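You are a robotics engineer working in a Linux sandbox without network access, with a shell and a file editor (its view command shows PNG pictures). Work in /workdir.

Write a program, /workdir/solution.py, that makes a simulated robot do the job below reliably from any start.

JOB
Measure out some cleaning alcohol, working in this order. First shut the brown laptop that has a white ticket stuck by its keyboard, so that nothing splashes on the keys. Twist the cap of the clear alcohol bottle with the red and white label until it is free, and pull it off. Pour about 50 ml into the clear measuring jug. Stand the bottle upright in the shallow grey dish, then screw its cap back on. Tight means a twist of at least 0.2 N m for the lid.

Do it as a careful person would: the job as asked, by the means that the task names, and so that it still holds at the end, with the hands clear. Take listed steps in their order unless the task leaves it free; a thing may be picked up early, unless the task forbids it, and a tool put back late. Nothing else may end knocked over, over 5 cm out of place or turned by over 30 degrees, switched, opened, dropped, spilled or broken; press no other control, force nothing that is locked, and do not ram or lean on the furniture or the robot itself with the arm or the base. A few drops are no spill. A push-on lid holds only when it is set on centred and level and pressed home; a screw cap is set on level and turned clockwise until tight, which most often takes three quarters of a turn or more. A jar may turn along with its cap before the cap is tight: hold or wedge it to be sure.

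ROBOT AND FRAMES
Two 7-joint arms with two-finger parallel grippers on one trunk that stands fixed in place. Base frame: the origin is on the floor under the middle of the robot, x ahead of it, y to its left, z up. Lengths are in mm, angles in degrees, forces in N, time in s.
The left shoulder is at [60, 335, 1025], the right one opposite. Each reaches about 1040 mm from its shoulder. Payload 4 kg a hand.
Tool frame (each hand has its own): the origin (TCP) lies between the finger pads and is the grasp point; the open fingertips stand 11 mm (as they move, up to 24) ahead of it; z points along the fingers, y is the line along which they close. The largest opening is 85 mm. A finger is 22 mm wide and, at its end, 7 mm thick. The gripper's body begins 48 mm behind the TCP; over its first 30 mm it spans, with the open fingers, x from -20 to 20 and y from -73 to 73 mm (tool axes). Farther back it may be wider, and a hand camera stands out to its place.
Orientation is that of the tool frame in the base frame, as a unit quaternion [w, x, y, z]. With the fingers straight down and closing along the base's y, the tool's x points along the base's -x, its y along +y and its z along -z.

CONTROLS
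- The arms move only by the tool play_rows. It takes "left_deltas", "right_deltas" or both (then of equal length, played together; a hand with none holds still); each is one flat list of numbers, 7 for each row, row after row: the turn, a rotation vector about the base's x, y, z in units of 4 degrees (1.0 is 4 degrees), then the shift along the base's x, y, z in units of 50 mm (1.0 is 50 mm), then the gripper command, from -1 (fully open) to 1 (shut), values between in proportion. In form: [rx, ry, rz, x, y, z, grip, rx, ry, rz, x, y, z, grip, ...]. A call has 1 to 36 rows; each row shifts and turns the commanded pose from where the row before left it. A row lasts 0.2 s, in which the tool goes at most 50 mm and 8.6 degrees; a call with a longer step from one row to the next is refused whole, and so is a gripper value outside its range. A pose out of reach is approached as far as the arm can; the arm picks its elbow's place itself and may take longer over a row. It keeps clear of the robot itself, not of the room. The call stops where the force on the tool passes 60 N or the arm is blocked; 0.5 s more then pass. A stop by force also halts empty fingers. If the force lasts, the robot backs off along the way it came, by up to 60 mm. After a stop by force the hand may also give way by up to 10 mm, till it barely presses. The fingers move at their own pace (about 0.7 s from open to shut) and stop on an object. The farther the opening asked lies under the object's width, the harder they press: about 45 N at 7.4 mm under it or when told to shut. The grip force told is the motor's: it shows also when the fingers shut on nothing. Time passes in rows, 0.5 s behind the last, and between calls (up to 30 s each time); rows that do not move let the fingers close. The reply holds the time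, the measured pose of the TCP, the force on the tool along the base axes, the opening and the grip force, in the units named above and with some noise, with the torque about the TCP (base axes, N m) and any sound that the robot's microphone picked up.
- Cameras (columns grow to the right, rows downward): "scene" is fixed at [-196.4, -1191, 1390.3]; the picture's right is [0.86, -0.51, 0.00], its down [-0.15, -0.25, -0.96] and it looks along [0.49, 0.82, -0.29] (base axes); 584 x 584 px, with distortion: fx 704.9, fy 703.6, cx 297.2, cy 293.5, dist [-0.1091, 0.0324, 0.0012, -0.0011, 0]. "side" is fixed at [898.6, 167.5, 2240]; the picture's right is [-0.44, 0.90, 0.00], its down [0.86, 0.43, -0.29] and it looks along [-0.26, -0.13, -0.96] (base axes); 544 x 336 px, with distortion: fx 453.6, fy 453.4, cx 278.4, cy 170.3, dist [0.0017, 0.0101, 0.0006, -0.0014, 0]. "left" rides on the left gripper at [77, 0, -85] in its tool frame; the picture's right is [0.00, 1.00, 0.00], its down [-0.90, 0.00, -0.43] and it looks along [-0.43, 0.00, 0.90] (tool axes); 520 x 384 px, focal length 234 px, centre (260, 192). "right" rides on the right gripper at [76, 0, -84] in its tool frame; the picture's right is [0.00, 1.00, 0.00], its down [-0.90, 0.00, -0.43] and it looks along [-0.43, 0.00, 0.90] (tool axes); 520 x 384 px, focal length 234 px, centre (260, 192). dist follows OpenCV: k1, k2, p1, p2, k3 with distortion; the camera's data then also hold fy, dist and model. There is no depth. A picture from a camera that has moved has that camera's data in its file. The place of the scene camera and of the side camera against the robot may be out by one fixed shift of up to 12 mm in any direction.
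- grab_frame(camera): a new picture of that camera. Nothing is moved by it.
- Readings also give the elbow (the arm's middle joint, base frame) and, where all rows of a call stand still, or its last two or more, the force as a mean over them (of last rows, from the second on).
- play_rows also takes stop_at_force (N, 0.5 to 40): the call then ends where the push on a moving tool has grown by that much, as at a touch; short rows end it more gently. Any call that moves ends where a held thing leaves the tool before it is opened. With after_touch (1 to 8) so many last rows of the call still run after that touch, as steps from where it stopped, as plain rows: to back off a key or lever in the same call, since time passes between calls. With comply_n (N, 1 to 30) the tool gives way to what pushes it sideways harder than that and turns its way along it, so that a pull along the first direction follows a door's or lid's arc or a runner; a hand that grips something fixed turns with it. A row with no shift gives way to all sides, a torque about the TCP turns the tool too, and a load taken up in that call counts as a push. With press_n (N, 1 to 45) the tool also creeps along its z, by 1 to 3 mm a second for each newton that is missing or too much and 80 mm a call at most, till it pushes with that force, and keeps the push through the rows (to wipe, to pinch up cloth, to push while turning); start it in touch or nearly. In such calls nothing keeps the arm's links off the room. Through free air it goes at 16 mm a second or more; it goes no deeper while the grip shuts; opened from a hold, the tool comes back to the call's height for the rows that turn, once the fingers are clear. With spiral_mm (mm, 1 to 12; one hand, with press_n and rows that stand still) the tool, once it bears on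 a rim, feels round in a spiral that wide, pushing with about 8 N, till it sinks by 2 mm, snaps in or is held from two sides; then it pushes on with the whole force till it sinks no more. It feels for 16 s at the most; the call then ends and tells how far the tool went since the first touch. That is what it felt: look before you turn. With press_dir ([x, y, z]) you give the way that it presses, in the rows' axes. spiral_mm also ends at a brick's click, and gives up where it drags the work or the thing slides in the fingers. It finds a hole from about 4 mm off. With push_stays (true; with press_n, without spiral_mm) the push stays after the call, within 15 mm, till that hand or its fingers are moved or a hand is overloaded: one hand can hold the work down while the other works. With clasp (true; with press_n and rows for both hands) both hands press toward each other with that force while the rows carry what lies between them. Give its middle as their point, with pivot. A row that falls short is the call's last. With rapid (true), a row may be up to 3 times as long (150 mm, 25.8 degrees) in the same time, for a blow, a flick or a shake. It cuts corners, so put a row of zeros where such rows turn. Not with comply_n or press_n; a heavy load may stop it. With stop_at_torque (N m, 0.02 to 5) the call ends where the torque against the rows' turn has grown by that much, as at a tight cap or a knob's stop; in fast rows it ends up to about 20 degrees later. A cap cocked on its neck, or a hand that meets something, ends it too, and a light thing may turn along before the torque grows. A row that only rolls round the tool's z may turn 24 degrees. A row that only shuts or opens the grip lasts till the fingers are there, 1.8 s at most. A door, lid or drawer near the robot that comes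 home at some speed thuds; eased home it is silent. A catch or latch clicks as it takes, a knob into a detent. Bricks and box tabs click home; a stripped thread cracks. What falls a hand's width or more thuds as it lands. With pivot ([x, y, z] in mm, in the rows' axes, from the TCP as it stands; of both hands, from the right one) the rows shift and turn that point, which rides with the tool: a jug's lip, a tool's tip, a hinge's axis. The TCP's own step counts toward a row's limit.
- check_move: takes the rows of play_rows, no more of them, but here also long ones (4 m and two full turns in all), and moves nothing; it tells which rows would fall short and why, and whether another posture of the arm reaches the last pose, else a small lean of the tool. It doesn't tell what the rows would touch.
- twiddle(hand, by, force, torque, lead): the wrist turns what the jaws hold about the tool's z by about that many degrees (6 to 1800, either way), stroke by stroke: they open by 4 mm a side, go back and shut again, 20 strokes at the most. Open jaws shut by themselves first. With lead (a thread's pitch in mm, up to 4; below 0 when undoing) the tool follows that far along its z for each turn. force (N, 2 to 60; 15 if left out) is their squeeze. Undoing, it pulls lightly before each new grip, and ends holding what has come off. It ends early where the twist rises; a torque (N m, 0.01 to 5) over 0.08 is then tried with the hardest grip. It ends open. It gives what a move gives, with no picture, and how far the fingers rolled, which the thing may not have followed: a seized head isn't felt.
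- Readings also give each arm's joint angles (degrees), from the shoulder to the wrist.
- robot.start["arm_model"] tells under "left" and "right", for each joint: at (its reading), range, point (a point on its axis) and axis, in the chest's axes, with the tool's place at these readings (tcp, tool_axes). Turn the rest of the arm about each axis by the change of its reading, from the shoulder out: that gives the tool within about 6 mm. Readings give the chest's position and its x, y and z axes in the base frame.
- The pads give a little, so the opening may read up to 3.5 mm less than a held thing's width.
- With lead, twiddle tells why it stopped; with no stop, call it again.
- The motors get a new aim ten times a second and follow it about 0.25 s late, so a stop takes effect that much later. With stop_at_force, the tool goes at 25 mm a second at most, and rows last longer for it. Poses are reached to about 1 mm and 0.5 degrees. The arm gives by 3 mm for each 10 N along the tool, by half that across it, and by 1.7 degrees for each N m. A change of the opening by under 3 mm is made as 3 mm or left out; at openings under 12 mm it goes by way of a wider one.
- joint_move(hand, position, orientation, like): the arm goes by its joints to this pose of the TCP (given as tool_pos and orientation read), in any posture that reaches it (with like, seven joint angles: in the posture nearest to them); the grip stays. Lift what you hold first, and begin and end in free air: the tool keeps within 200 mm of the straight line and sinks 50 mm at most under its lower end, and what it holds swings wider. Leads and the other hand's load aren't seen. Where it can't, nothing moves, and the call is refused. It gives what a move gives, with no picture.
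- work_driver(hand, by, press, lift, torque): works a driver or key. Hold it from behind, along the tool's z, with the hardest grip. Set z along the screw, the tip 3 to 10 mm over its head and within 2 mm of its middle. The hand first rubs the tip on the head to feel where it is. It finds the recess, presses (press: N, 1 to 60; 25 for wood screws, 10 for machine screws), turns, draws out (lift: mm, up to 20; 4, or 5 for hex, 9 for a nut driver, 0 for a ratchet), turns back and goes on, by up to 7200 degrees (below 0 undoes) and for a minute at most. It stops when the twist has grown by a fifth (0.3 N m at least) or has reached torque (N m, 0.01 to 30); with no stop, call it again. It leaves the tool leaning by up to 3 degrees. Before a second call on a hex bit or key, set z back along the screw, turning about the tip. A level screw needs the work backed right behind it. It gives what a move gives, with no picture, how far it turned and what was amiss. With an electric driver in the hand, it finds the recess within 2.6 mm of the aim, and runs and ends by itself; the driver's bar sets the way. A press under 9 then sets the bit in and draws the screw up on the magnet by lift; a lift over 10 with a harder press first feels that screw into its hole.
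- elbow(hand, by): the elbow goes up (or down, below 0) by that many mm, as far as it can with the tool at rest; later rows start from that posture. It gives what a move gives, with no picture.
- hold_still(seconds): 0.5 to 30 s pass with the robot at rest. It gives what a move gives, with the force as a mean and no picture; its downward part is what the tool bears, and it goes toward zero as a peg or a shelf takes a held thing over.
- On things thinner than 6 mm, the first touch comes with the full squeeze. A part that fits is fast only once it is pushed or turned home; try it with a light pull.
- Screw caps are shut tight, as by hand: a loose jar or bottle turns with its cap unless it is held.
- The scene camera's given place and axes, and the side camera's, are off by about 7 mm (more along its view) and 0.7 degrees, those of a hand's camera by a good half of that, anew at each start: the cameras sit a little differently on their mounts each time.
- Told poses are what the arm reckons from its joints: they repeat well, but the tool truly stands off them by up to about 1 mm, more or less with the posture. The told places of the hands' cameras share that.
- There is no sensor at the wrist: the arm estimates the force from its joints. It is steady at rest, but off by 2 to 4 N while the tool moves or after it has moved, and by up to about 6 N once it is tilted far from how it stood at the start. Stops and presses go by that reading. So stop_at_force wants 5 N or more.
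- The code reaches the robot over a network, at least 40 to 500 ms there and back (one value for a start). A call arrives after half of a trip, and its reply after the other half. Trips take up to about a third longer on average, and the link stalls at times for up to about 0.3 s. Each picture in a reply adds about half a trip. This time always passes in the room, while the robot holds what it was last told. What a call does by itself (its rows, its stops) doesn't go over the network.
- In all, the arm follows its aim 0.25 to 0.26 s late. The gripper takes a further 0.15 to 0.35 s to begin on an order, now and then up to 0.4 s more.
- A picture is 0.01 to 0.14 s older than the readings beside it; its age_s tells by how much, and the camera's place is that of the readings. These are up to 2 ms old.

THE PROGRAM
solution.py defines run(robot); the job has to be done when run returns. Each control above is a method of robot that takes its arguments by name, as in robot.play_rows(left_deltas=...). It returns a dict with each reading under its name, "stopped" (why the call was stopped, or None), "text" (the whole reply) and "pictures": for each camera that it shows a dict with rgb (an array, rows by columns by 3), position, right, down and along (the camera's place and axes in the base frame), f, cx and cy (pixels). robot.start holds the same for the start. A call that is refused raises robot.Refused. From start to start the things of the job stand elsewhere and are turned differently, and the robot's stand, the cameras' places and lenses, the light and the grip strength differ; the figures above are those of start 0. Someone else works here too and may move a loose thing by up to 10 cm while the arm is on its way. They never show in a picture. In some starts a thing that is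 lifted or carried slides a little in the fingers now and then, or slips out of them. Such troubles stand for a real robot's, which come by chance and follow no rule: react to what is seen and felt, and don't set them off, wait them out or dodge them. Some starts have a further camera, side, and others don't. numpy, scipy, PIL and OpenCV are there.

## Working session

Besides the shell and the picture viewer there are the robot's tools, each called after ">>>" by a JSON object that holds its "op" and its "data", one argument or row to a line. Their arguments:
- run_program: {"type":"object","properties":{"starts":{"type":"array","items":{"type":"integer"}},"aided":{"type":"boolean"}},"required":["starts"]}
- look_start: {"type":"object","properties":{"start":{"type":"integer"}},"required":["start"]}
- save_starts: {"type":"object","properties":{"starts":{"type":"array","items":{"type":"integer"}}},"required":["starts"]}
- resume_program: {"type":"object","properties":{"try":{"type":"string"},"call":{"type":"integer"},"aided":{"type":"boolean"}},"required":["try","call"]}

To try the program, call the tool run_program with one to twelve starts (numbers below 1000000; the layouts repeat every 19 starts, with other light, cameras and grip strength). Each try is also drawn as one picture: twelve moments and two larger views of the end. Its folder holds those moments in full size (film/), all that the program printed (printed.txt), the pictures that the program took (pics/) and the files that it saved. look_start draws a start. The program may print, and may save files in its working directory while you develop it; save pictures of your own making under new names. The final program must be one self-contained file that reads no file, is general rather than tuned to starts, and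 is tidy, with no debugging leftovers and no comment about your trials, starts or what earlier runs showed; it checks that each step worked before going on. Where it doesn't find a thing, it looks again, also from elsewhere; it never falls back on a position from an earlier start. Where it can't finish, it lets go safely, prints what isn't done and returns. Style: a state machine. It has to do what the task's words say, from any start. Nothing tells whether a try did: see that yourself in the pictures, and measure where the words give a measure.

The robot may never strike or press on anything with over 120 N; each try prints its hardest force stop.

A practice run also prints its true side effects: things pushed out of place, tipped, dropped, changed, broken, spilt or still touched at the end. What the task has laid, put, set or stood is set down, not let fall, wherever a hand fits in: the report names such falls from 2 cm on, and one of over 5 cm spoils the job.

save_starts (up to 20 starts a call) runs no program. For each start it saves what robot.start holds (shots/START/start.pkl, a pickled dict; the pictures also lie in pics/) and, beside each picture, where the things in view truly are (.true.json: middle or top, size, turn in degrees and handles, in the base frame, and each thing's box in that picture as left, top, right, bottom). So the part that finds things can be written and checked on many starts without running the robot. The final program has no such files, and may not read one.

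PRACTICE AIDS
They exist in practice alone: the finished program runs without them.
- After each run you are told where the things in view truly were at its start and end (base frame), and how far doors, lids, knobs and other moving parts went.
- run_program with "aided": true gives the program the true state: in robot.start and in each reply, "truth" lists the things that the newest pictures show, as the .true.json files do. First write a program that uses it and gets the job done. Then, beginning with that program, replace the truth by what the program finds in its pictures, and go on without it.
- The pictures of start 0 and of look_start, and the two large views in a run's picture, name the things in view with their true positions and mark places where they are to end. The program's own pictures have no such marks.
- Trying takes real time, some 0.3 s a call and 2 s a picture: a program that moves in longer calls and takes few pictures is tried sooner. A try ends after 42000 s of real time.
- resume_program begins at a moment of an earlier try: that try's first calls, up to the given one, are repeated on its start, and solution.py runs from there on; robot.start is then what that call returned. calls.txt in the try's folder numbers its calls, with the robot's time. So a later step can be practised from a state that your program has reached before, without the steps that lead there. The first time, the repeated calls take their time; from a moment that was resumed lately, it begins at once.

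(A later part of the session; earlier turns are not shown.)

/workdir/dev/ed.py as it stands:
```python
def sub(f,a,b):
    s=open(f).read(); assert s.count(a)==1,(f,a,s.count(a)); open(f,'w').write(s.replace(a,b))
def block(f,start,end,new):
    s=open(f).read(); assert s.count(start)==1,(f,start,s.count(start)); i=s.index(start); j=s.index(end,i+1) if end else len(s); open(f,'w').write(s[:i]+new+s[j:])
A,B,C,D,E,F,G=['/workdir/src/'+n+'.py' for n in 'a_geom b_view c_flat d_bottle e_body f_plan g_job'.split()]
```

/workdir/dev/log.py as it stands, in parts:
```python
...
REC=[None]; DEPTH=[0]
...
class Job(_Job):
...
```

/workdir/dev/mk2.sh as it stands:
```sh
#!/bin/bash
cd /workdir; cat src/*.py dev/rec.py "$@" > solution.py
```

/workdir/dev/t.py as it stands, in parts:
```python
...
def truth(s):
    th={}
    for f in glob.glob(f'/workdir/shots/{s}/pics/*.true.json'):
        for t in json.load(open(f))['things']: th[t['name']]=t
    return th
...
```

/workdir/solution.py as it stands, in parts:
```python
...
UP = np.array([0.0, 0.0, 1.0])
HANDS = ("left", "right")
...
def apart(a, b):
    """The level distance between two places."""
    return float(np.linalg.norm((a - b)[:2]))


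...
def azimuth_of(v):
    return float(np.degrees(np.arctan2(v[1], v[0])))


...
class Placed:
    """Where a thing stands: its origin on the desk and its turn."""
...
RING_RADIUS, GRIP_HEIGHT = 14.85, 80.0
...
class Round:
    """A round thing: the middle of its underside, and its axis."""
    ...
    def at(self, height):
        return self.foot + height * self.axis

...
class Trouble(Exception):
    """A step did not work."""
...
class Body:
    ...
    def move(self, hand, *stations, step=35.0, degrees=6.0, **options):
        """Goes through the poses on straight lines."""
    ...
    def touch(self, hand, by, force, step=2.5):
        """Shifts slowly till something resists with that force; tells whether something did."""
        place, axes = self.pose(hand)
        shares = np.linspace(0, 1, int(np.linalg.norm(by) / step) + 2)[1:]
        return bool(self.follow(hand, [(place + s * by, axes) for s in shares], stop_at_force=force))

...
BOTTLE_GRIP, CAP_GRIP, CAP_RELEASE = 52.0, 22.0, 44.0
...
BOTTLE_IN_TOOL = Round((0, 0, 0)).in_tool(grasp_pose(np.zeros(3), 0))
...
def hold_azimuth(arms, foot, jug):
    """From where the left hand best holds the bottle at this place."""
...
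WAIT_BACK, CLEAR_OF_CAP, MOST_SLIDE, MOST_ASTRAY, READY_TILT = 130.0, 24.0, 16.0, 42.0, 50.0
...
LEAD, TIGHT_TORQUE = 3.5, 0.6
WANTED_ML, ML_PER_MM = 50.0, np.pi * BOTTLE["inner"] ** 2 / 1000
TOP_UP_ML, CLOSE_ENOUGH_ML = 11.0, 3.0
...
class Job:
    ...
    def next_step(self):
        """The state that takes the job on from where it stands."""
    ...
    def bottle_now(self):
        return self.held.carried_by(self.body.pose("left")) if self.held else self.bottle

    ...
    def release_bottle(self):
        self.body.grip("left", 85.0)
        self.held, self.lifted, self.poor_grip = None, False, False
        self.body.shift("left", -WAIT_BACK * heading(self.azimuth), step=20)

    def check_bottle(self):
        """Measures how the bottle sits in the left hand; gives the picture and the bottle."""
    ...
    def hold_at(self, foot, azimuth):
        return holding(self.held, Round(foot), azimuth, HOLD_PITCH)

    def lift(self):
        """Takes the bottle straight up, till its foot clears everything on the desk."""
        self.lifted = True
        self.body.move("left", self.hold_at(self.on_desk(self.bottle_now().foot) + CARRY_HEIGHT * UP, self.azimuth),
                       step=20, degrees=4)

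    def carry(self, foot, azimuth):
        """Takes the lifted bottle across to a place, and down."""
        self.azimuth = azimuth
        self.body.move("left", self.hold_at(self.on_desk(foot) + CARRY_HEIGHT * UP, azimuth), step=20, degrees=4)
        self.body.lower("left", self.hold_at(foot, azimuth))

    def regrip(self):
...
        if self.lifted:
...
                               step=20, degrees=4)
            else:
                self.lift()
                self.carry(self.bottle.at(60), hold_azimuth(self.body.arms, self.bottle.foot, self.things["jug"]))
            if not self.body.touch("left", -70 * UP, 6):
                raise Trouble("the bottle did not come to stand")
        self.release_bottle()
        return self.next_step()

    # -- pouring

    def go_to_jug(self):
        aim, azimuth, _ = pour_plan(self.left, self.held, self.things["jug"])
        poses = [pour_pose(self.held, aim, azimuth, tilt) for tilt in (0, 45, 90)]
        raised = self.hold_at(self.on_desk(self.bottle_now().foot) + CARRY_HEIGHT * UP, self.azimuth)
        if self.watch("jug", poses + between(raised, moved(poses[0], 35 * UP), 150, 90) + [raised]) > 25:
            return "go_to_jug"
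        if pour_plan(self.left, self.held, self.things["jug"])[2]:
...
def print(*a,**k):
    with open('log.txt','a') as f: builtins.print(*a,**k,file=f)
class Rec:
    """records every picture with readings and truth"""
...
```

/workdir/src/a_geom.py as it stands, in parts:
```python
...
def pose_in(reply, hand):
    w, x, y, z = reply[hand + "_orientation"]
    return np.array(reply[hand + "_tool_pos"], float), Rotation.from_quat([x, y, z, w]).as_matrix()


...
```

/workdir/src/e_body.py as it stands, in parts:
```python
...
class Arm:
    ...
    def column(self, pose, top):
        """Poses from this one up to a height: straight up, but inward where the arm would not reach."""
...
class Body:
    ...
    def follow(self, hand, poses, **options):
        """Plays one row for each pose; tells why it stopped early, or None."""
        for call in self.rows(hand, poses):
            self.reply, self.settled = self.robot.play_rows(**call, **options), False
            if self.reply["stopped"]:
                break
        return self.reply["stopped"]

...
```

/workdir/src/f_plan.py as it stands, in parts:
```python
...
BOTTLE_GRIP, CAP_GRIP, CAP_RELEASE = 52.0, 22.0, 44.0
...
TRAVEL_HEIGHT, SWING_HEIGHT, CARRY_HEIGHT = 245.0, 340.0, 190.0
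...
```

```bash
cd /workdir && md5sum solution.py && python3 - <<'EOF'
import sys; sys.path.insert(0,'dev')
from ed import *
block(G,'    def regrip(self):','    # -- pouring','''    def regrip(self):
        """Stands the bottle where it was taken from and lets go of it. Over that place it goes straight down."""
        if self.lifted:
            if apart(self.bottle_now().at(GRIP_HEIGHT), self.bottle.foot) < OVER_ITS_PLACE:
                self.body.move("left", self.hold_at(self.bottle.at(60 if self.poor_grip else 25), self.azimuth),
                               step=20, degrees=4)
            else:
                self.lift()
                self.carry(self.bottle.at(60), hold_azimuth(self.body.arms, self.bottle.foot, self.things["jug"]))
            if not self.body.touch("left", -70 * UP, 6):
                raise Trouble("the bottle did not come to stand")
        self.release_bottle()
        return self.next_step()

''')
sub(G,'LEAD, TIGHT_TORQUE = 3.5, 0.6\n','OVER_ITS_PLACE = 25.0\nLEAD, TIGHT_TORQUE = 3.5, 0.6\n')
EOF
cat > dev/p_regrip.py <<'EOF'
def run(robot):
    robot.start['pictures']={h:robot.grab_frame(camera=h)['pictures'][h] for h in HANDS}
    r=REC[0]=Rec(robot)
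    def show(tag):
        r.grab_frame(camera='left'); o=r.last; t=r.truth.get('alcohol bottle',{})
        builtins.print(tag,'t',o['clock'],'tcp',o['left_tool_pos'],'w',o['left_grip_width'],t.get('centre'),t.get('tilt'))
    job=Job(r); job.desk=760.; job.bottle=Round((686,-186,760.)); job.capped=False; job.lifted=job.lid_shut=True
    job.body.asked['left']=BOTTLE_GRIP
    pose=job.body.pose('left'); job.azimuth=azimuth_of(pose[1][:,2]); job.held=BOTTLE_IN_TOOL
    job.things['jug']=Placed(589,-394,760,6)
    show('start')
    try: job.check_bottle()
    except Trouble as e: builtins.print(e)
    builtins.print('held',job.held.foot,job.held.axis,'poor',job.poor_grip,'off',apart(job.bottle_now().at(GRIP_HEIGHT),job.bottle.foot))
    try: builtins.print(job.regrip())
    except Trouble as e: builtins.print(e)
    r.hold_still(seconds=1); show('end')
EOF
dev/mk2.sh dev/log.py dev/p_regrip.py; python3 -c "import ast;ast.parse(open('solution.py').read())"
```

```text
7a3d53b862b7d68834973f95b4e507b9  solution.py
```

>>> {"op": "resume_program", "data": {
  "try": "035_start286",
  "call": 94,
  "aided": true
}}

```text
start 286: the program ran to its end; ended at 229 s after 10 calls; force stops 0; side effects: none; picture: runs/037_start286/film.png
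truly, at the start (base frame, mm): ticketed laptop lid middle [909.0, 144.0, 914.0], turned to 70.0 degrees (shut 0.0, open 112.0); alcohol bottle middle [686.0, -186.0, 844.0], turned 96.0 degrees; measuring jug middle [603.0, -393.0, 832.0], turned 6.0 degrees; parts dish middle [850.0, -220.0, 766.0], turned 90.0 degrees; lid middle [686.0, -186.0, 923.0], turned 96.0 degrees
truly, at the end (base frame, mm): ticketed laptop lid middle [818.0, 142.0, 786.0], turned to -0.0 degrees (shut 0.0, open 112.0); alcohol bottle middle [685.0, -186.0, 844.0], turned 94.0 degrees; measuring jug middle [603.0, -393.0, 832.0], turned 6.0 degrees; parts dish middle [850.0, -220.0, 766.0], turned 90.0 degrees; ticketed laptop middle [820.0, 142.0, 770.0], turned -89.0 degrees; lid middle [868.0, -382.0, 768.0], turned 45.0 degrees; charger lead middle [899.0, -400.0, 763.0]
truly, parts that move: ticketed laptop lid turns from 0 (shut) to 112 (open) degrees: 70 at the start, -0 to 70 on the way, -0 at the end
start t 214.8 tcp [685.6, -185.4, 1029.8] w 59.7 [686.0, -187.0, 992.0] 8
held [-119.4    0.    37.2] [ 0.9  0.  -0.3] poor False off 2.0581299706200173
go_to_bottle
end t 229.0 tcp [642.4, -67.0, 881.9] w 85.1 [685.0, -186.0, 844.0] 0
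```

```bash
cd /workdir && cp old/final_b.py solution.py && md5sum solution.py; cat $(ls -d runs/*_start286 | tail -1)/log.txt | cut -c1-200
```

```text
7a3d53b862b7d68834973f95b4e507b9  solution.py
> check_bottle t 214.8 real 1 q [21, 51, -5, 78, 70, -47, -46] [-46, -8, 3, 125, -46, 52, 89] low elbows [1289, 1442]
  #2 fit_held  R[ 690.3 -197.4  905.4] lean 7.3 err [ 0.5 -0.5 -3.3] intool [-119.4    0.    37.2]
> bottle_now t 214.8 real 4 q [21, 51, -5, 78, 70, -47, -46] [-46, -8, 3, 125, -46, 52, 89] low elbows [9999, 9999]
> regrip t 214.8 real 4 q [21, 51, -5, 78, 70, -47, -46] [-46, -8, 3, 125, -46, 52, 89] low elbows [9999, 9999]
   [play_rows] stopped in row 15 (left hand): force
```

```bash
cd /workdir && cat src/*.py > solution.py && python3 dev/unused.py; awk 'length>120' solution.py | wc -l; python3 -B -c "import solution; print('imports ok')"; cp solution.py old/final_c.py; rm -rf old/src_final_c; cp -r src old/src_final_c; md5sum solution.py; diff old/final_b.py solution.py; grep -n "#" solution.py | grep -v -- "# --" | cut -c1-170; grep -n "print(" solution.py
```

```text
unused []
local likely_places {'plane'}
0
imports ok
b366eec1f2c10d7e6e9667162a9bef50  solution.py
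1229a1230
> OVER_ITS_PLACE = 25.0
1510c1511
<         """Stands the bottle where it was taken from and lets go of it."""
---
>         """Stands the bottle where it was taken from and lets go of it. Over that place it goes straight down."""
1512,1513c1513,1518
<             self.lift()
<             self.carry(self.bottle.at(60), hold_azimuth(self.body.arms, self.bottle.foot, self.things["jug"]))
---
>             if apart(self.bottle_now().at(GRIP_HEIGHT), self.bottle.foot) < OVER_ITS_PLACE:
>                 self.body.move("left", self.hold_at(self.bottle.at(60 if self.poor_grip else 25), self.azimuth),
>                                step=20, degrees=4)
>             else:
>                 self.lift()
>                 self.carry(self.bottle.at(60), hold_azimuth(self.body.arms, self.bottle.foot, self.things["jug"]))
287:# Level edges in each thing's own frame, with heights over the desk, and how they look.
288:# The laptop's origin lies under its hinge, with x away from its user; its edges are the ticket's
289:# and the keyboard's. The jug's x points to its handle.
415:# Heights over the bottle's foot.
419:LOWEST_LEVEL = BOTTLE["band"] + 3.5  # the liquid does not show below this
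728:MOST_ROLL = {"left": 85.0, "right": 180.0}  # the left wrist has to keep room to roll on for pouring
946:            postures.append(postures[0])  # if none will do, it ends in the best
964:PITCHES = (30, 40, CAP_PITCH, 70, 90, 105, 120)  # at which a cap on the desk may be taken
972:# Bodies are rows of spheres: x, y, z and radius.
1223:# Stations for a hand: its place, azimuth and pitch.
1257:        self.bottle = self.cap = None  # where they last stood or lay
1258:        self.held = self.held_cap = None  # how they sit in the hands
1263:        self.stray = False  # the cap is off and not standing upright at a place with room for it
1782:        print("The cap was not found on the desk.")
1930:            print(f"About {self.poured_ml():.0f} ml were poured.")
1932:        print(f"Not done: {', '.join(missing)}." if missing else "The job is done.")
1945:            print(f"{state}: {trouble}")
```

>>> {"op": "run_program", "data": {
  "starts": [289,290,291,292,293,294,295,296,297,298,299,300]
}}

```text
start 289: the program ran to its end; ended at 414 s after 214 calls; force stops 0; side effects: none; picture: runs/038_start289/film.png
truly, at the start (base frame, mm): ticketed laptop lid middle [809.0, 194.0, 914.0], turned to 70.0 degrees (shut 0.0, open 112.0); alcohol bottle middle [562.0, -100.0, 844.0], turned -54.0 degrees; measuring jug middle [564.0, -447.0, 832.0], turned -144.0 degrees; parts dish middle [750.0, -170.0, 766.0], turned 90.0 degrees; lid middle [562.0, -100.0, 923.0], turned -54.0 degrees
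truly, at the end (base frame, mm): ticketed laptop lid middle [718.0, 192.0, 786.0], turned to -0.0 degrees (shut 0.0, open 112.0); alcohol bottle middle [747.0, -168.0, 848.0], turned -57.0 degrees; measuring jug middle [564.0, -447.0, 832.0], turned -144.0 degrees; parts dish middle [750.0, -170.0, 766.0], turned 90.0 degrees; lid middle [747.0, -168.0, 927.0], turned 18.0 degrees; mains lead middle [902.0, -270.0, 772.0]; charger lead middle [799.0, -350.0, 763.0]; ticketed laptop middle [720.0, 192.0, 770.0], turned -89.0 degrees; loose mains plug middle [1014.0, -291.0, 767.0], turned -33.0 degrees; laptop charger middle [850.0, -450.0, 775.0], turned 0.0 degrees; charger tip middle [989.0, -410.0, 765.0], turned 11.0 degrees
truly, parts that move: ticketed laptop lid turns from 0 (shut) to 112 (open) degrees: 70 at the start, -0 to 70 on the way, -0 at the end; ticketed laptop test button slides from 0 (shut) to 2 (open) mm: -0 at the start, -0 to -0 on the way, -0 at the end; right desk top drawer slides from 0 (shut) to 430 (open) mm: 0 at the start, 0 to 0 on the way, 0 at the end; right desk second drawer slides from 0 (shut) to 430 (open) mm: 0 at the start, 0 to 0 on the way, 0 at the end
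About 54 ml were poured.
The job is done.

start 290: the program ran to its end; ended at 473 s after 248 calls; force stops 0; side effects: none; picture: runs/038_start290/film.png
truly, at the start (base frame, mm): ticketed laptop lid middle [859.0, 244.0, 914.0], turned to 70.0 degrees (shut 0.0, open 112.0); alcohol bottle middle [683.0, -60.0, 844.0], turned 5.0 degrees; measuring jug middle [679.0, -321.0, 832.0], turned -126.0 degrees; parts dish middle [800.0, -120.0, 766.0], turned 90.0 degrees; lid middle [683.0, -60.0, 923.0], turned 4.0 degrees
truly, at the end (base frame, mm): ticketed laptop lid middle [768.0, 242.0, 786.0], turned to -0.0 degrees (shut 0.0, open 112.0); alcohol bottle middle [797.0, -122.0, 848.0], turned 3.0 degrees; measuring jug middle [679.0, -321.0, 832.0], turned -126.0 degrees; parts dish middle [800.0, -120.0, 766.0], turned 90.0 degrees; lid middle [797.0, -122.0, 927.0], turned 79.0 degrees; ticketed laptop test button middle [879.0, 91.0, 781.0], slid to -0.0 (shut 0.0, open 2.0); mains lead middle [952.0, -220.0, 772.0]; charger lead middle [849.0, -300.0, 763.0]; ticketed laptop middle [770.0, 242.0, 770.0], turned -89.0 degrees; loose mains plug middle [1064.0, -241.0, 767.0], turned -33.0 degrees; laptop charger middle [900.0, -400.0, 775.0], turned 0.0 degrees; charger tip middle [1039.0, -360.0, 765.0], turned 11.0 degrees
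truly, parts that move: ticketed laptop lid turns from 0 (shut) to 112 (open) degrees: 70 at the start, -0 to 70 on the way, -0 at the end; ticketed laptop power button slides from 0 (shut) to 2 (open) mm: -0 at the start, -0 to -0 on the way, -0 at the end; ticketed laptop test button slides from 0 (shut) to 2 (open) mm: -0 at the start, -0 to -0 on the way, -0 at the end; right desk top drawer slides from 0 (shut) to 430 (open) mm: 0 at the start, 0 to 0 on the way, 0 at the end; right desk second drawer slides from 0 (shut) to 430 (open) mm: 0 at the start, 0 to 0 on the way, 0 at the end
About 47 ml were poured.
The job is done.

start 291: the program ran to its end; ended at 472 s after 222 calls; force stops 0; side effects: none; picture: runs/038_start291/film.png
truly, at the start (base frame, mm): ticketed laptop lid middle [859.0, 294.0, 914.0], turned to 70.0 degrees (shut 0.0, open 112.0); alcohol bottle middle [546.0, -43.0, 844.0], turned 178.0 degrees; measuring jug middle [722.0, -329.0, 832.0], turned 18.0 degrees; parts dish middle [800.0, -70.0, 766.0], turned 90.0 degrees; lid middle [546.0, -43.0, 923.0], turned 178.0 degrees
truly, at the end (base frame, mm): ticketed laptop lid middle [768.0, 292.0, 786.0], turned to -0.0 degrees (shut 0.0, open 112.0); alcohol bottle middle [798.0, -74.0, 848.0], turned 178.0 degrees; measuring jug middle [722.0, -329.0, 832.0], turned 18.0 degrees; parts dish middle [800.0, -70.0, 766.0], turned 90.0 degrees; lid middle [798.0, -74.0, 927.0], turned -105.0 degrees; mains lead middle [950.0, -171.0, 771.0]; charger lead middle [851.0, -244.0, 763.0]; ticketed laptop middle [770.0, 292.0, 770.0], turned -89.0 degrees; loose mains plug middle [1064.0, -191.0, 767.0], turned -33.0 degrees; laptop charger middle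 [900.0, -350.0, 775.0], turned 0.0 degrees; charger tip middle [1039.0, -310.0, 765.0], turned 11.0 degrees
truly, parts that move: ticketed laptop lid turns from 0 (shut) to 112 (open) degrees: 70 at the start, -0 to 70 on the way, -0 at the end; ticketed laptop test button slides from 0 (shut) to 2 (open) mm: -0 at the start, -0 to -0 on the way, -0 at the end; right desk top drawer slides from 0 (shut) to 430 (open) mm: 0 at the start, 0 to 0 on the way, 0 at the end; right desk second drawer slides from 0 (shut) to 430 (open) mm: 0 at the start, 0 to 0 on the way, 0 at the end
About 55 ml were poured.
The job is done.

start 292: the program ran to its end; ended at 490 s after 233 calls; force stops 0; side effects: none; picture: runs/038_start292/film.png
truly, at the start (base frame, mm): ticketed laptop lid middle [859.0, 244.0, 914.0], turned to 70.0 degrees (shut 0.0, open 112.0); alcohol bottle middle [698.0, -58.0, 844.0], turned -165.0 degrees; measuring jug middle [542.0, -159.0, 832.0], turned -105.0 degrees; parts dish middle [800.0, -120.0, 766.0], turned 90.0 degrees
truly, at the end (base frame, mm): ticketed laptop lid middle [768.0, 242.0, 786.0], turned to -0.0 degrees (shut 0.0, open 112.0); alcohol bottle middle [799.0, -117.0, 848.0], turned -147.0 degrees; measuring jug middle [542.0, -159.0, 832.0], turned -105.0 degrees; parts dish middle [800.0, -120.0, 766.0], turned 90.0 degrees; lid middle [799.0, -117.0, 927.0], turned -79.0 degrees; mains lead middle [952.0, -220.0, 772.0]; charger lead middle [849.0, -300.0, 763.0]; ticketed laptop middle [770.0, 242.0, 770.0], turned -89.0 degrees; loose mains plug middle [1064.0, -241.0, 767.0], turned -33.0 degrees; laptop charger middle [900.0, -400.0, 775.0], turned 0.0 degrees; charger tip middle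 [1039.0, -360.0, 765.0], turned 11.0 degrees
truly, parts that move: ticketed laptop lid turns from 0 (shut) to 112 (open) degrees: 70 at the start, -0 to 70 on the way, -0 at the end; ticketed laptop power button slides from 0 (shut) to 2 (open) mm: -0 at the start, -0 to -0 on the way, -0 at the end; ticketed laptop test button slides from 0 (shut) to 2 (open) mm: -0 at the start, -0 to -0 on the way, -0 at the end; right desk top drawer slides from 0 (shut) to 430 (open) mm: 0 at the start, 0 to 0 on the way, 0 at the end; right desk second drawer slides from 0 (shut) to 430 (open) mm: 0 at the start, 0 to 0 on the way, 0 at the end
About 50 ml were poured.
The job is done.

start 293: the program ran to its end; ended at 481 s after 214 calls; force stops 0; side effects: none; picture: runs/038_start293/film.png
truly, at the start (base frame, mm): ticketed laptop lid middle [809.0, 344.0, 914.0], turned to 70.0 degrees (shut 0.0, open 112.0); alcohol bottle middle [493.0, 25.0, 844.0], turned 3.0 degrees; measuring jug middle [563.0, -182.0, 832.0], turned 139.0 degrees; parts dish middle [750.0, -20.0, 766.0], turned 90.0 degrees; lid middle [493.0, 25.0, 923.0], turned 3.0 degrees
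truly, at the end (base frame, mm): ticketed laptop lid middle [718.0, 342.0, 786.0], turned to -0.0 degrees (shut 0.0, open 112.0); alcohol bottle middle [751.0, -19.0, 848.0], turned 3.0 degrees; measuring jug middle [563.0, -182.0, 832.0], turned 139.0 degrees; parts dish middle [750.0, -20.0, 766.0], turned 90.0 degrees; lid middle [751.0, -19.0, 927.0], turned 82.0 degrees; mains lead middle [902.0, -120.0, 772.0]; charger lead middle [799.0, -200.0, 763.0]; ticketed laptop middle [720.0, 342.0, 770.0], turned -89.0 degrees; loose mains plug middle [1014.0, -141.0, 767.0], turned -33.0 degrees; laptop charger middle [850.0, -300.0, 775.0], turned 0.0 degrees; charger tip middle [989.0, -260.0, 765.0], turned 11.0 degrees
truly, parts that move: ticketed laptop lid turns from 0 (shut) to 112 (open) degrees: 70 at the start, -0 to 70 on the way, -0 at the end; ticketed laptop power button slides from 0 (shut) to 2 (open) mm: -0 at the start, -0 to -0 on the way, -0 at the end; right desk top drawer slides from 0 (shut) to 430 (open) mm: 0 at the start, 0 to 0 on the way, 0 at the end; right desk second drawer slides from 0 (shut) to 430 (open) mm: 0 at the start, 0 to 0 on the way, 0 at the end
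About 49 ml were poured.
The job is done.

start 294: the program ran to its end; ended at 429 s after 222 calls; force stops 0; side effects: alcohol bottle/cap on the floor; picture: runs/038_start294/film.png
truly, at the start (base frame, mm): ticketed laptop lid middle [809.0, 144.0, 914.0], turned to 70.0 degrees (shut 0.0, open 112.0); alcohol bottle middle [650.0, -240.0, 844.0], turned -27.0 degrees; measuring jug middle [554.0, -415.0, 832.0], turned -24.0 degrees; parts dish middle [750.0, -220.0, 766.0], turned 90.0 degrees; computer mouse middle [638.0, 599.0, 777.0], turned -80.0 degrees; lid middle [650.0, -240.0, 923.0], turned -27.0 degrees
truly, at the end (base frame, mm): ticketed laptop lid middle [718.0, 142.0, 786.0], turned to -0.0 degrees (shut 0.0, open 112.0); alcohol bottle middle [751.0, -222.0, 848.0], turned -25.0 degrees; measuring jug middle [554.0, -415.0, 832.0], turned -24.0 degrees; parts dish middle [750.0, -220.0, 766.0], turned 90.0 degrees
truly, parts that move: ticketed laptop lid turns from 0 (shut) to 112 (open) degrees: 70 at the start, -0 to 70 on the way, -0 at the end; right desk top drawer slides from 0 (shut) to 430 (open) mm: 0 at the start, 0 to 0 on the way, 0 at the end; right desk second drawer slides from 0 (shut) to 430 (open) mm: 0 at the start, 0 to 0 on the way, 0 at the end
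fetch_cap: the right hand did not come up
The cap was not found on the desk.
About 52 ml were poured.
Not done: screwing the cap back on.

start 295: the program ran to its end; ended at 531 s after 248 calls; force stops 0; side effects: none; picture: runs/038_start295/film.png
truly, at the start (base frame, mm): ticketed laptop lid middle [909.0, 244.0, 914.0], turned to 70.0 degrees (shut 0.0, open 112.0); alcohol bottle middle [579.0, -6.0, 844.0], turned -59.0 degrees; measuring jug middle [797.0, -401.0, 832.0], turned 89.0 degrees; parts dish middle [850.0, -120.0, 766.0], turned 90.0 degrees; lid middle [579.0, -6.0, 923.0], turned -59.0 degrees
truly, at the end (base frame, mm): ticketed laptop lid middle [818.0, 242.0, 786.0], turned to -0.0 degrees (shut 0.0, open 112.0); alcohol bottle middle [849.0, -122.0, 848.0], turned -53.0 degrees; measuring jug middle [775.0, -373.0, 832.0], turned 85.0 degrees; parts dish middle [850.0, -120.0, 766.0], turned 90.0 degrees; lid middle [849.0, -122.0, 927.0], turned 12.0 degrees; mains lead middle [1001.0, -220.0, 771.0]; charger lead middle [901.0, -297.0, 763.0]; ticketed laptop middle [820.0, 242.0, 770.0], turned -89.0 degrees; loose mains plug middle [1114.0, -241.0, 767.0], turned -33.0 degrees; laptop charger middle [950.0, -400.0, 775.0], turned 0.0 degrees; charger tip middle [1089.0, -360.0, 765.0], turned 11.0 degrees
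truly, parts that move: ticketed laptop lid turns from 0 (shut) to 112 (open) degrees: 70 at the start, -0 to 70 on the way, -0 at the end; ticketed laptop power button slides from 0 (shut) to 2 (open) mm: -0 at the start, -0 to -0 on the way, -0 at the end; ticketed laptop test button slides from 0 (shut) to 2 (open) mm: -0 at the start, -0 to -0 on the way, -0 at the end; right desk top drawer slides from 0 (shut) to 430 (open) mm: 0 at the start, 0 to 0 on the way, 0 at the end; right desk second drawer slides from 0 (shut) to 430 (open) mm: 0 at the start, 0 to 0 on the way, 0 at the end
About 49 ml were poured.
The job is done.

start 296: the program ran to its end; ended at 438 s after 217 calls; force stops 0; side effects: none; picture: runs/038_start296/film.png
truly, at the start (base frame, mm): ticketed laptop lid middle [809.0, 344.0, 914.0], turned to 70.0 degrees (shut 0.0, open 112.0); alcohol bottle middle [558.0, 60.0, 844.0], turned 36.0 degrees; measuring jug middle [516.0, -218.0, 832.0], turned 83.0 degrees; parts dish middle [750.0, -20.0, 766.0], turned 90.0 degrees; lid middle [558.0, 60.0, 923.0], turned 36.0 degrees
truly, at the end (base frame, mm): ticketed laptop lid middle [718.0, 342.0, 786.0], turned to -0.0 degrees (shut 0.0, open 112.0); alcohol bottle middle [748.0, -20.0, 848.0], turned 33.0 degrees; measuring jug middle [516.0, -218.0, 832.0], turned 83.0 degrees; parts dish middle [750.0, -20.0, 766.0], turned 90.0 degrees; lid middle [748.0, -20.0, 927.0], turned 114.0 degrees; mains lead middle [902.0, -120.0, 772.0]; charger lead middle [799.0, -200.0, 763.0]; ticketed laptop middle [720.0, 342.0, 770.0], turned -89.0 degrees; loose mains plug middle [1014.0, -141.0, 767.0], turned -33.0 degrees; laptop charger middle [850.0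, -300.0, 775.0], turned 0.0 degrees; charger tip middle [989.0, -260.0, 765.0], turned 11.0 degrees
truly, parts that move: ticketed laptop lid turns from 0 (shut) to 112 (open) degrees: 70 at the start, -0 to 70 on the way, -0 at the end; ticketed laptop power button slides from 0 (shut) to 2 (open) mm: -0 at the start, -0 to -0 on the way, -0 at the end; ticketed laptop test button slides from 0 (shut) to 2 (open) mm: -0 at the start, -0 to -0 on the way, -0 at the end; right desk top drawer slides from 0 (shut) to 430 (open) mm: 0 at the start, 0 to 0 on the way, 0 at the end; right desk second drawer slides from 0 (shut) to 430 (open) mm: 0 at the start, 0 to 0 on the way, 0 at the end
About 52 ml were poured.
The job is done.

start 297: the program ran to its end; ended at 534 s after 224 calls; force stops 0; side effects: none; picture: runs/038_start297/film.png
truly, at the start (base frame, mm): ticketed laptop lid middle [759.0, 144.0, 914.0], turned to 70.0 degrees (shut 0.0, open 112.0); alcohol bottle middle [566.0, -236.0, 844.0], turned -95.0 degrees; measuring jug middle [548.0, -444.0, 832.0], turned -65.0 degrees; parts dish middle [700.0, -220.0, 766.0], turned 90.0 degrees; lid middle [566.0, -236.0, 923.0], turned -95.0 degrees; computer mouse middle [588.0, 599.0, 777.0], turned -80.0 degrees
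truly, at the end (base frame, mm): ticketed laptop lid middle [668.0, 142.0, 786.0], turned to -0.0 degrees (shut 0.0, open 112.0); alcohol bottle middle [700.0, -218.0, 848.0], turned -88.0 degrees; measuring jug middle [548.0, -444.0, 832.0], turned -65.0 degrees; parts dish middle [700.0, -220.0, 766.0], turned 90.0 degrees; lid middle [700.0, -218.0, 927.0], turned -3.0 degrees; mains lead middle [852.0, -320.0, 772.0]; charger lead middle [749.0, -400.0, 763.0]; ticketed laptop middle [670.0, 142.0, 770.0], turned -89.0 degrees; loose mains plug middle [964.0, -341.0, 767.0], turned -33.0 degrees; laptop charger middle [800.0, -500.0, 775.0], turned 0.0 degrees; charger tip middle [939.0, -460.0, 765.0], turned 11.0 degrees
truly, parts that move: ticketed laptop lid turns from 0 (shut) to 112 (open) degrees: 70 at the start, -0 to 70 on the way, -0 at the end; ticketed laptop test button slides from 0 (shut) to 2 (open) mm: -0 at the start, -0 to -0 on the way, -0 at the end; right desk top drawer slides from 0 (shut) to 430 (open) mm: 0 at the start, 0 to 0 on the way, 0 at the end; right desk second drawer slides from 0 (shut) to 430 (open) mm: 0 at the start, 0 to 0 on the way, 0 at the end
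About 49 ml were poured.
The job is done.

start 298: the program ran to its end; ended at 412 s after 216 calls; force stops 0; side effects: none; picture: runs/038_start298/film.png
truly, at the start (base frame, mm): ticketed laptop lid middle [909.0, 194.0, 914.0], turned to 70.0 degrees (shut 0.0, open 112.0); alcohol bottle middle [581.0, -114.0, 844.0], turned 44.0 degrees; measuring jug middle [654.0, -291.0, 832.0], turned -108.0 degrees; parts dish middle [850.0, -170.0, 766.0], turned 90.0 degrees; lid middle [581.0, -114.0, 923.0], turned 44.0 degrees
truly, at the end (base frame, mm): ticketed laptop lid middle [818.0, 192.0, 786.0], turned to -0.0 degrees (shut 0.0, open 112.0); alcohol bottle middle [848.0, -172.0, 848.0], turned 43.0 degrees; measuring jug middle [654.0, -291.0, 832.0], turned -108.0 degrees; parts dish middle [850.0, -170.0, 766.0], turned 90.0 degrees; lid middle [848.0, -172.0, 927.0], turned 121.0 degrees; mains lead middle [1002.0, -270.0, 772.0]; charger lead middle [899.0, -350.0, 763.0]; ticketed laptop middle [820.0, 192.0, 770.0], turned -89.0 degrees; loose mains plug middle [1114.0, -291.0, 767.0], turned -33.0 degrees; laptop charger middle [950.0, -450.0, 775.0], turned 0.0 degrees; charger tip middle [1089.0, -410.0, 765.0], turned 11.0 degrees
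truly, parts that move: ticketed laptop lid turns from 0 (shut) to 112 (open) degrees: 70 at the start, -0 to 70 on the way, -0 at the end; ticketed laptop power button slides from 0 (shut) to 2 (open) mm: -0 at the start, -0 to -0 on the way, -0 at the end; ticketed laptop test button slides from 0 (shut) to 2 (open) mm: -0 at the start, -0 to -0 on the way, -0 at the end; right desk top drawer slides from 0 (shut) to 430 (open) mm: 0 at the start, 0 to 0 on the way, 0 at the end; right desk second drawer slides from 0 (shut) to 430 (open) mm: 0 at the start, 0 to 0 on the way, 0 at the end
About 49 ml were poured.
The job is done.

start 299: the program ran to its end; ended at 463 s after 220 calls; force stops 0; side effects: none; picture: runs/038_start299/film.png
truly, at the start (base frame, mm): ticketed laptop lid middle [709.0, 144.0, 914.0], turned to 70.0 degrees (shut 0.0, open 112.0); alcohol bottle middle [406.0, -120.0, 844.0], turned -68.0 degrees; measuring jug middle [425.0, -446.0, 832.0], turned 63.0 degrees; parts dish middle [650.0, -220.0, 766.0], turned 90.0 degrees; lid middle [406.0, -120.0, 923.0], turned -68.0 degrees; computer mouse middle [538.0, 599.0, 777.0], turned -80.0 degrees
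truly, at the end (base frame, mm): ticketed laptop lid middle [618.0, 142.0, 786.0], turned to -0.0 degrees (shut 0.0, open 112.0); alcohol bottle middle [653.0, -223.0, 848.0], turned -55.0 degrees; measuring jug middle [425.0, -446.0, 832.0], turned 63.0 degrees; parts dish middle [650.0, -220.0, 766.0], turned 90.0 degrees; lid middle [653.0, -223.0, 927.0], turned 11.0 degrees; mains lead middle [802.0, -320.0, 772.0]; charger lead middle [699.0, -400.0, 763.0]; ticketed laptop middle [620.0, 142.0, 770.0], turned -89.0 degrees; loose mains plug middle [914.0, -341.0, 767.0], turned -33.0 degrees; laptop charger middle [750.0, -500.0, 775.0], turned 0.0 degrees; charger tip middle [889.0, -460.0, 765.0], turned 11.0 degrees
truly, parts that move: ticketed laptop lid turns from 0 (shut) to 112 (open) degrees: 70 at the start, -0 to 70 on the way, -0 at the end; ticketed laptop power button slides from 0 (shut) to 2 (open) mm: -0 at the start, -0 to -0 on the way, -0 at the end; ticketed laptop test button slides from 0 (shut) to 2 (open) mm: -0 at the start, -0 to -0 on the way, -0 at the end; right desk top drawer slides from 0 (shut) to 430 (open) mm: 0 at the start, 0 to 0 on the way, 0 at the end; right desk second drawer slides from 0 (shut) to 430 (open) mm: 0 at the start, 0 to 0 on the way, 0 at the end
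About 49 ml were poured.
The job is done.

start 300: the program ran to its end; ended at 511 s after 221 calls; force stops 0; side effects: none; picture: runs/038_start300/film.png
truly, at the start (base frame, mm): ticketed laptop lid middle [759.0, 144.0, 914.0], turned to 70.0 degrees (shut 0.0, open 112.0); alcohol bottle middle [547.0, -258.0, 844.0], turned -148.0 degrees; measuring jug middle [579.0, -457.0, 832.0], turned -16.0 degrees; parts dish middle [700.0, -220.0, 766.0], turned 90.0 degrees; lid middle [547.0, -258.0, 923.0], turned -149.0 degrees; computer mouse middle [588.0, 599.0, 777.0], turned -80.0 degrees
truly, at the end (base frame, mm): ticketed laptop lid middle [668.0, 142.0, 786.0], turned to -0.0 degrees (shut 0.0, open 112.0); alcohol bottle middle [700.0, -221.0, 848.0], turned -147.0 degrees; measuring jug middle [579.0, -457.0, 832.0], turned -16.0 degrees; parts dish middle [700.0, -220.0, 766.0], turned 90.0 degrees; lid middle [700.0, -221.0, 927.0], turned -13.0 degrees; mains lead middle [852.0, -320.0, 772.0]; charger lead middle [749.0, -400.0, 763.0]; ticketed laptop middle [670.0, 142.0, 770.0], turned -89.0 degrees; loose mains plug middle [964.0, -341.0, 767.0], turned -33.0 degrees; laptop charger middle [800.0, -500.0, 775.0], turned 0.0 degrees; charger tip middle [939.0, -460.0, 765.0], turned 11.0 degrees
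truly, parts that move: ticketed laptop lid turns from 0 (shut) to 112 (open) degrees: 70 at the start, -0 to 70 on the way, -0 at the end; right desk top drawer slides from 0 (shut) to 430 (open) mm: 0 at the start, 0 to 0 on the way, 0 at the end; right desk second drawer slides from 0 (shut) to 430 (open) mm: 0 at the start, 0 to 0 on the way, 0 at the end
About 50 ml were poured.
The job is done.
```

```bash
cd /workdir && md5sum solution.py old/final_c.py && ls runs/038_start294/pics | grep png | tr '\n' ' '; echo; sed -n 140,222p runs/038_start294/calls.txt | cut -c1-150 | tr '\n' ';' | sed 's/ s play_rows/p/g; s/ s hold_still/h/g; s/ s grab_frame/G/g; s/ s check_move/c/g; s/ s joint_move/J/g'; echo; grep -n "grab_frame" runs/038_start294/calls.txt | wc -l
```

```text
b366eec1f2c10d7e6e9667162a9bef50  solution.py
b366eec1f2c10d7e6e9667162a9bef50  old/final_c.py
000_left.png 000_right.png 000_scene.png 000_side.png 004_left.png 008_right.png 012_right.png 016_right.png 025_left.png 033_left.png 037_left.png 040_left.png 044_left.png 049_left.png 050_left.png 058_right.png 064_left.png 073_left.png 081_left.png 090_left.png 095_right.png 105_right.png 113_right.png 117_left.png 121_left.png 125_left.png 126_right.png 131_left.png 134_left.png 135_right.png 140_left.png 146_left.png 153_right.png 156_left.png 159_right.png 162_left.png 167_left.png 175_right.png 192_right.png 201_right.png 207_right.png 213_right.png 220_right.png 226_right.png 232_right.png 239_right.png 245_right.png 252_right.png 258_right.png 
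140 294.9J;141 295.1c;142 297.2p;143 302.7p;144 303.8h;145 303.9G;146 306.0p;147 309.7p;148 311.7p;149 313.6p;150 315.4h;151 316.6p;152 318.6p;153 320.4p;154 329.9J;155 330.8p;156 333.8p;157 333.9c;158 335.7p;159 336.8h;160 336.9G;161 337.2c;162 339.0p;163 344.2J;164 345.0p;165 345.3c;166 347.3p;167 348.4h;168 348.5G;169 349.9p;170 353.0J;171 353.1c;172 354.4p;173 355.5h;174 355.7G;175 356.8p;176 359.6J;177 359.7c;178 361.1p;179 362.2h;180 362.3G;181 363.8p;182 366.1J;183 366.2c;184 367.4p;185 368.5h;186 368.6G;187 370.1p;188 373.5J;189 373.6c;190 375.0p;191 376.1h;192 376.2G;193 377.4p;194 380.6J;195 380.7c;196 381.9p;197 383.0h;198 383.1G;199 384.8p;200 388.8J;201 388.9c;202 390.1p;203 391.2h;204 391.3G;205 392.9p;206 401.1J;207 401.2c;208 402.6p;209 403.7h;210 403.8G;211 405.5p;212 413.6J;213 413.7c;214 415.1p;215 416.2h;216 416.3G;217 417.8p;218 425.8J;219 425.9c;220 427.3p;221 428.4h;222 428.5G;
45
```

View /workdir/runs/038_start294/film.png

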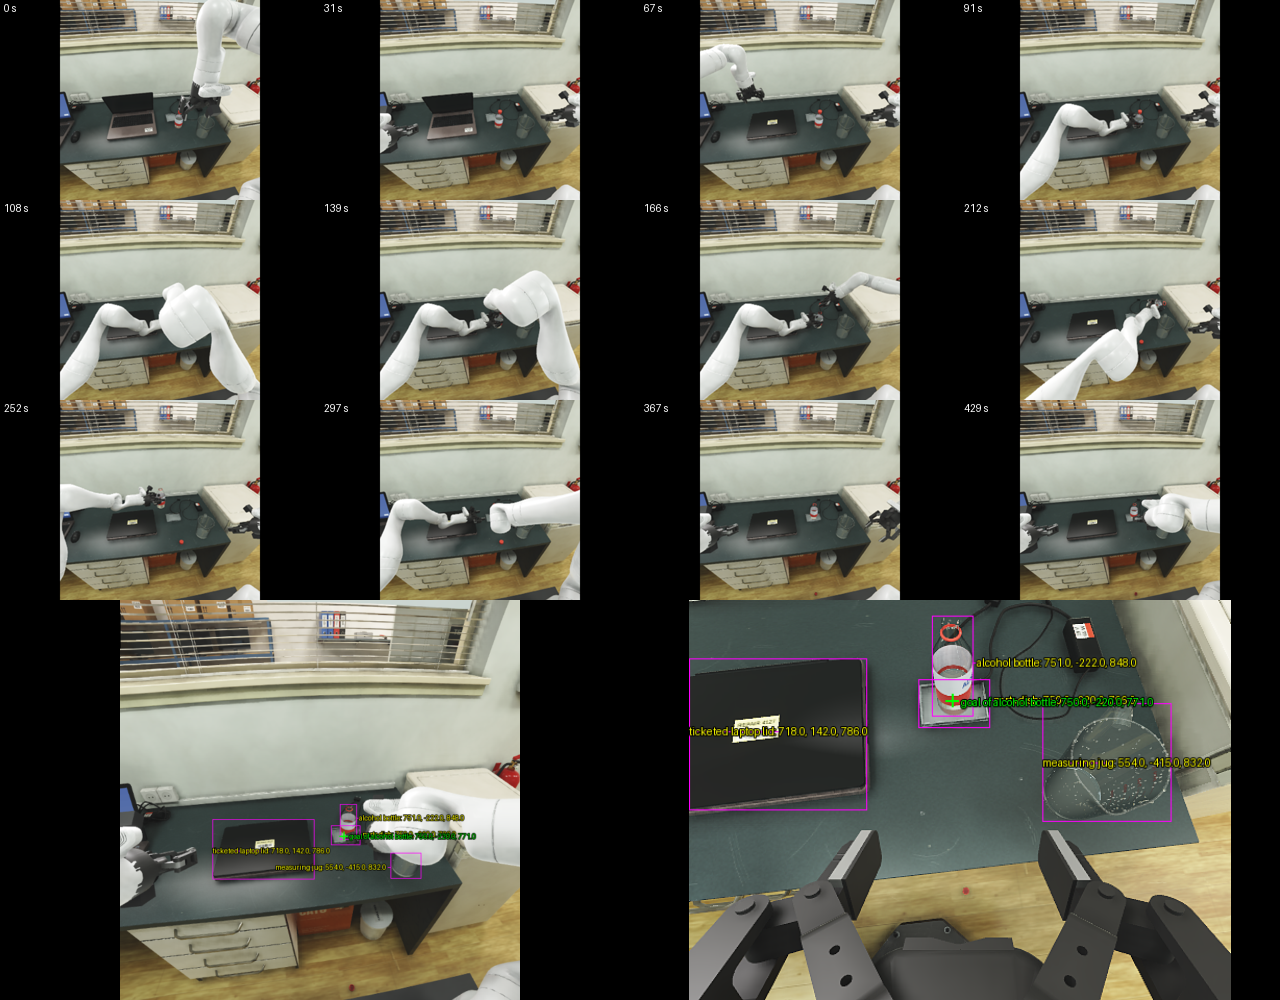

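```bash
cd /workdir && cat > dev/p_rise.py <<'EOF'
def run(robot):
    robot.start['pictures']={h:robot.grab_frame(camera=h)['pictures'][h] for h in HANDS}
    r=REC[0]=Rec(robot)
    def show(tag):
        r.grab_frame(camera='right'); o=r.last; t=r.truth.get('lid',{})
        builtins.print(tag,'t',o['clock'],'tcp',o['right_tool_pos'],'w',o['right_grip_width'],o['right_gripper_force'],t.get('centre'),t.get('tilt'),'in tool',(np.array(t.get('centre',[0,0,0]))-pose_in(o,'right')[0])@pose_in(o,'right')[1],'az',azimuth_of(pose_in(o,'right')[1][:,2]))
    job=Job(r); job.desk=760.; job.body.asked['right']=CAP_GRIP
    show('gripped')
    stop=job.body.follow('right',job.right.column(job.body.pose('right'),760+TRAVEL_HEIGHT)[1:])
    builtins.print(stop); show('after')
    r.hold_still(seconds=1); show('end')
EOF
dev/mk2.sh dev/log.py dev/p_rise.py; python3 - <<'EOF'
import cv2, numpy as np
t=[cv2.imread(f'/workdir/runs/038_start294/pics/{n}.png') for n in ('105_right','175_right','192_right')]
cv2.imwrite('/workdir/view/cap294.png',np.hstack(t))
EOF
```

```text
(no output)
```

>>> {"op": "resume_program", "data": {
  "try": "038_start294",
  "call": 148,
  "aided": true
}}

```text
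start 294: the program ran to its end; ended at 316 s after 7 calls; force stops 0; side effects: alcohol bottle/cap on the floor; picture: runs/039_start294/film.png
truly, at the start (base frame, mm): ticketed laptop lid middle [809.0, 144.0, 914.0], turned to 70.0 degrees (shut 0.0, open 112.0); alcohol bottle middle [650.0, -240.0, 844.0], turned -27.0 degrees; measuring jug middle [554.0, -415.0, 832.0], turned -24.0 degrees; parts dish middle [750.0, -220.0, 766.0], turned 90.0 degrees; computer mouse middle [638.0, 599.0, 777.0], turned -80.0 degrees; lid middle [650.0, -240.0, 923.0], turned -27.0 degrees
truly, at the end (base frame, mm): ticketed laptop lid middle [718.0, 142.0, 786.0], turned to -0.0 degrees (shut 0.0, open 112.0); alcohol bottle middle [751.0, -222.0, 848.0], turned -25.0 degrees; measuring jug middle [554.0, -415.0, 832.0], turned -24.0 degrees; parts dish middle [750.0, -220.0, 766.0], turned 90.0 degrees; ticketed laptop middle [720.0, 142.0, 770.0], turned -89.0 degrees; mains lead middle [902.0, -320.0, 772.0]; charger lead middle [799.0, -400.0, 763.0]; loose mains plug middle [1014.0, -341.0, 767.0], turned -33.0 degrees; laptop charger middle [850.0, -500.0, 775.0], turned 0.0 degrees
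truly, parts that move: ticketed laptop lid turns from 0 (shut) to 112 (open) degrees: 70 at the start, -0 to 70 on the way, -0 at the end; right desk top drawer slides from 0 (shut) to 430 (open) mm: 0 at the start, 0 to 0 on the way, 0 at the end; right desk second drawer slides from 0 (shut) to 430 (open) mm: 0 at the start, 0 to 0 on the way, 0 at the end
gripped t 311.7 tcp [481.9, -220.5, 787.9] w 29.2 40.3 [488.0, -224.0, 768.0] 0 in tool [-7.5 -0.3 19.7] az -31.54458666427983
stopped in row 6 (right hand): the held thing left the tool; the commanded pose is now the measured one
after t 313.9 tcp [481.8, -220.9, 904.0] w 21.8 0.0 [367.0, -211.0, 571.0] 75 in tool [-294.4   50.3  187. ] az -30.93094804297925
end t 315.7 tcp [481.9, -220.9, 903.8] w 21.8 0.0 [367.0, -211.0, 571.0] 75 in tool [-294.8   49.9  186.2] az -31.046393745126313
```

```bash
cd /workdir && cp old/final_c.py solution.py && md5sum solution.py; d=$(ls -d runs/*_start294 | tail -1); cat $d/log.txt | cut -c1-250; ls $d/pics
```

```text
b366eec1f2c10d7e6e9667162a9bef50  solution.py
   [play_rows] stopped in row 6 (right hand): the held thing left the tool; the commanded pose is now the measured one
   [hold_still] heard: thud
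180_left.json
180_left.png
181_right.json
181_right.png
182_right.json
182_right.png
185_right.json
185_right.png
187_right.json
187_right.png
```

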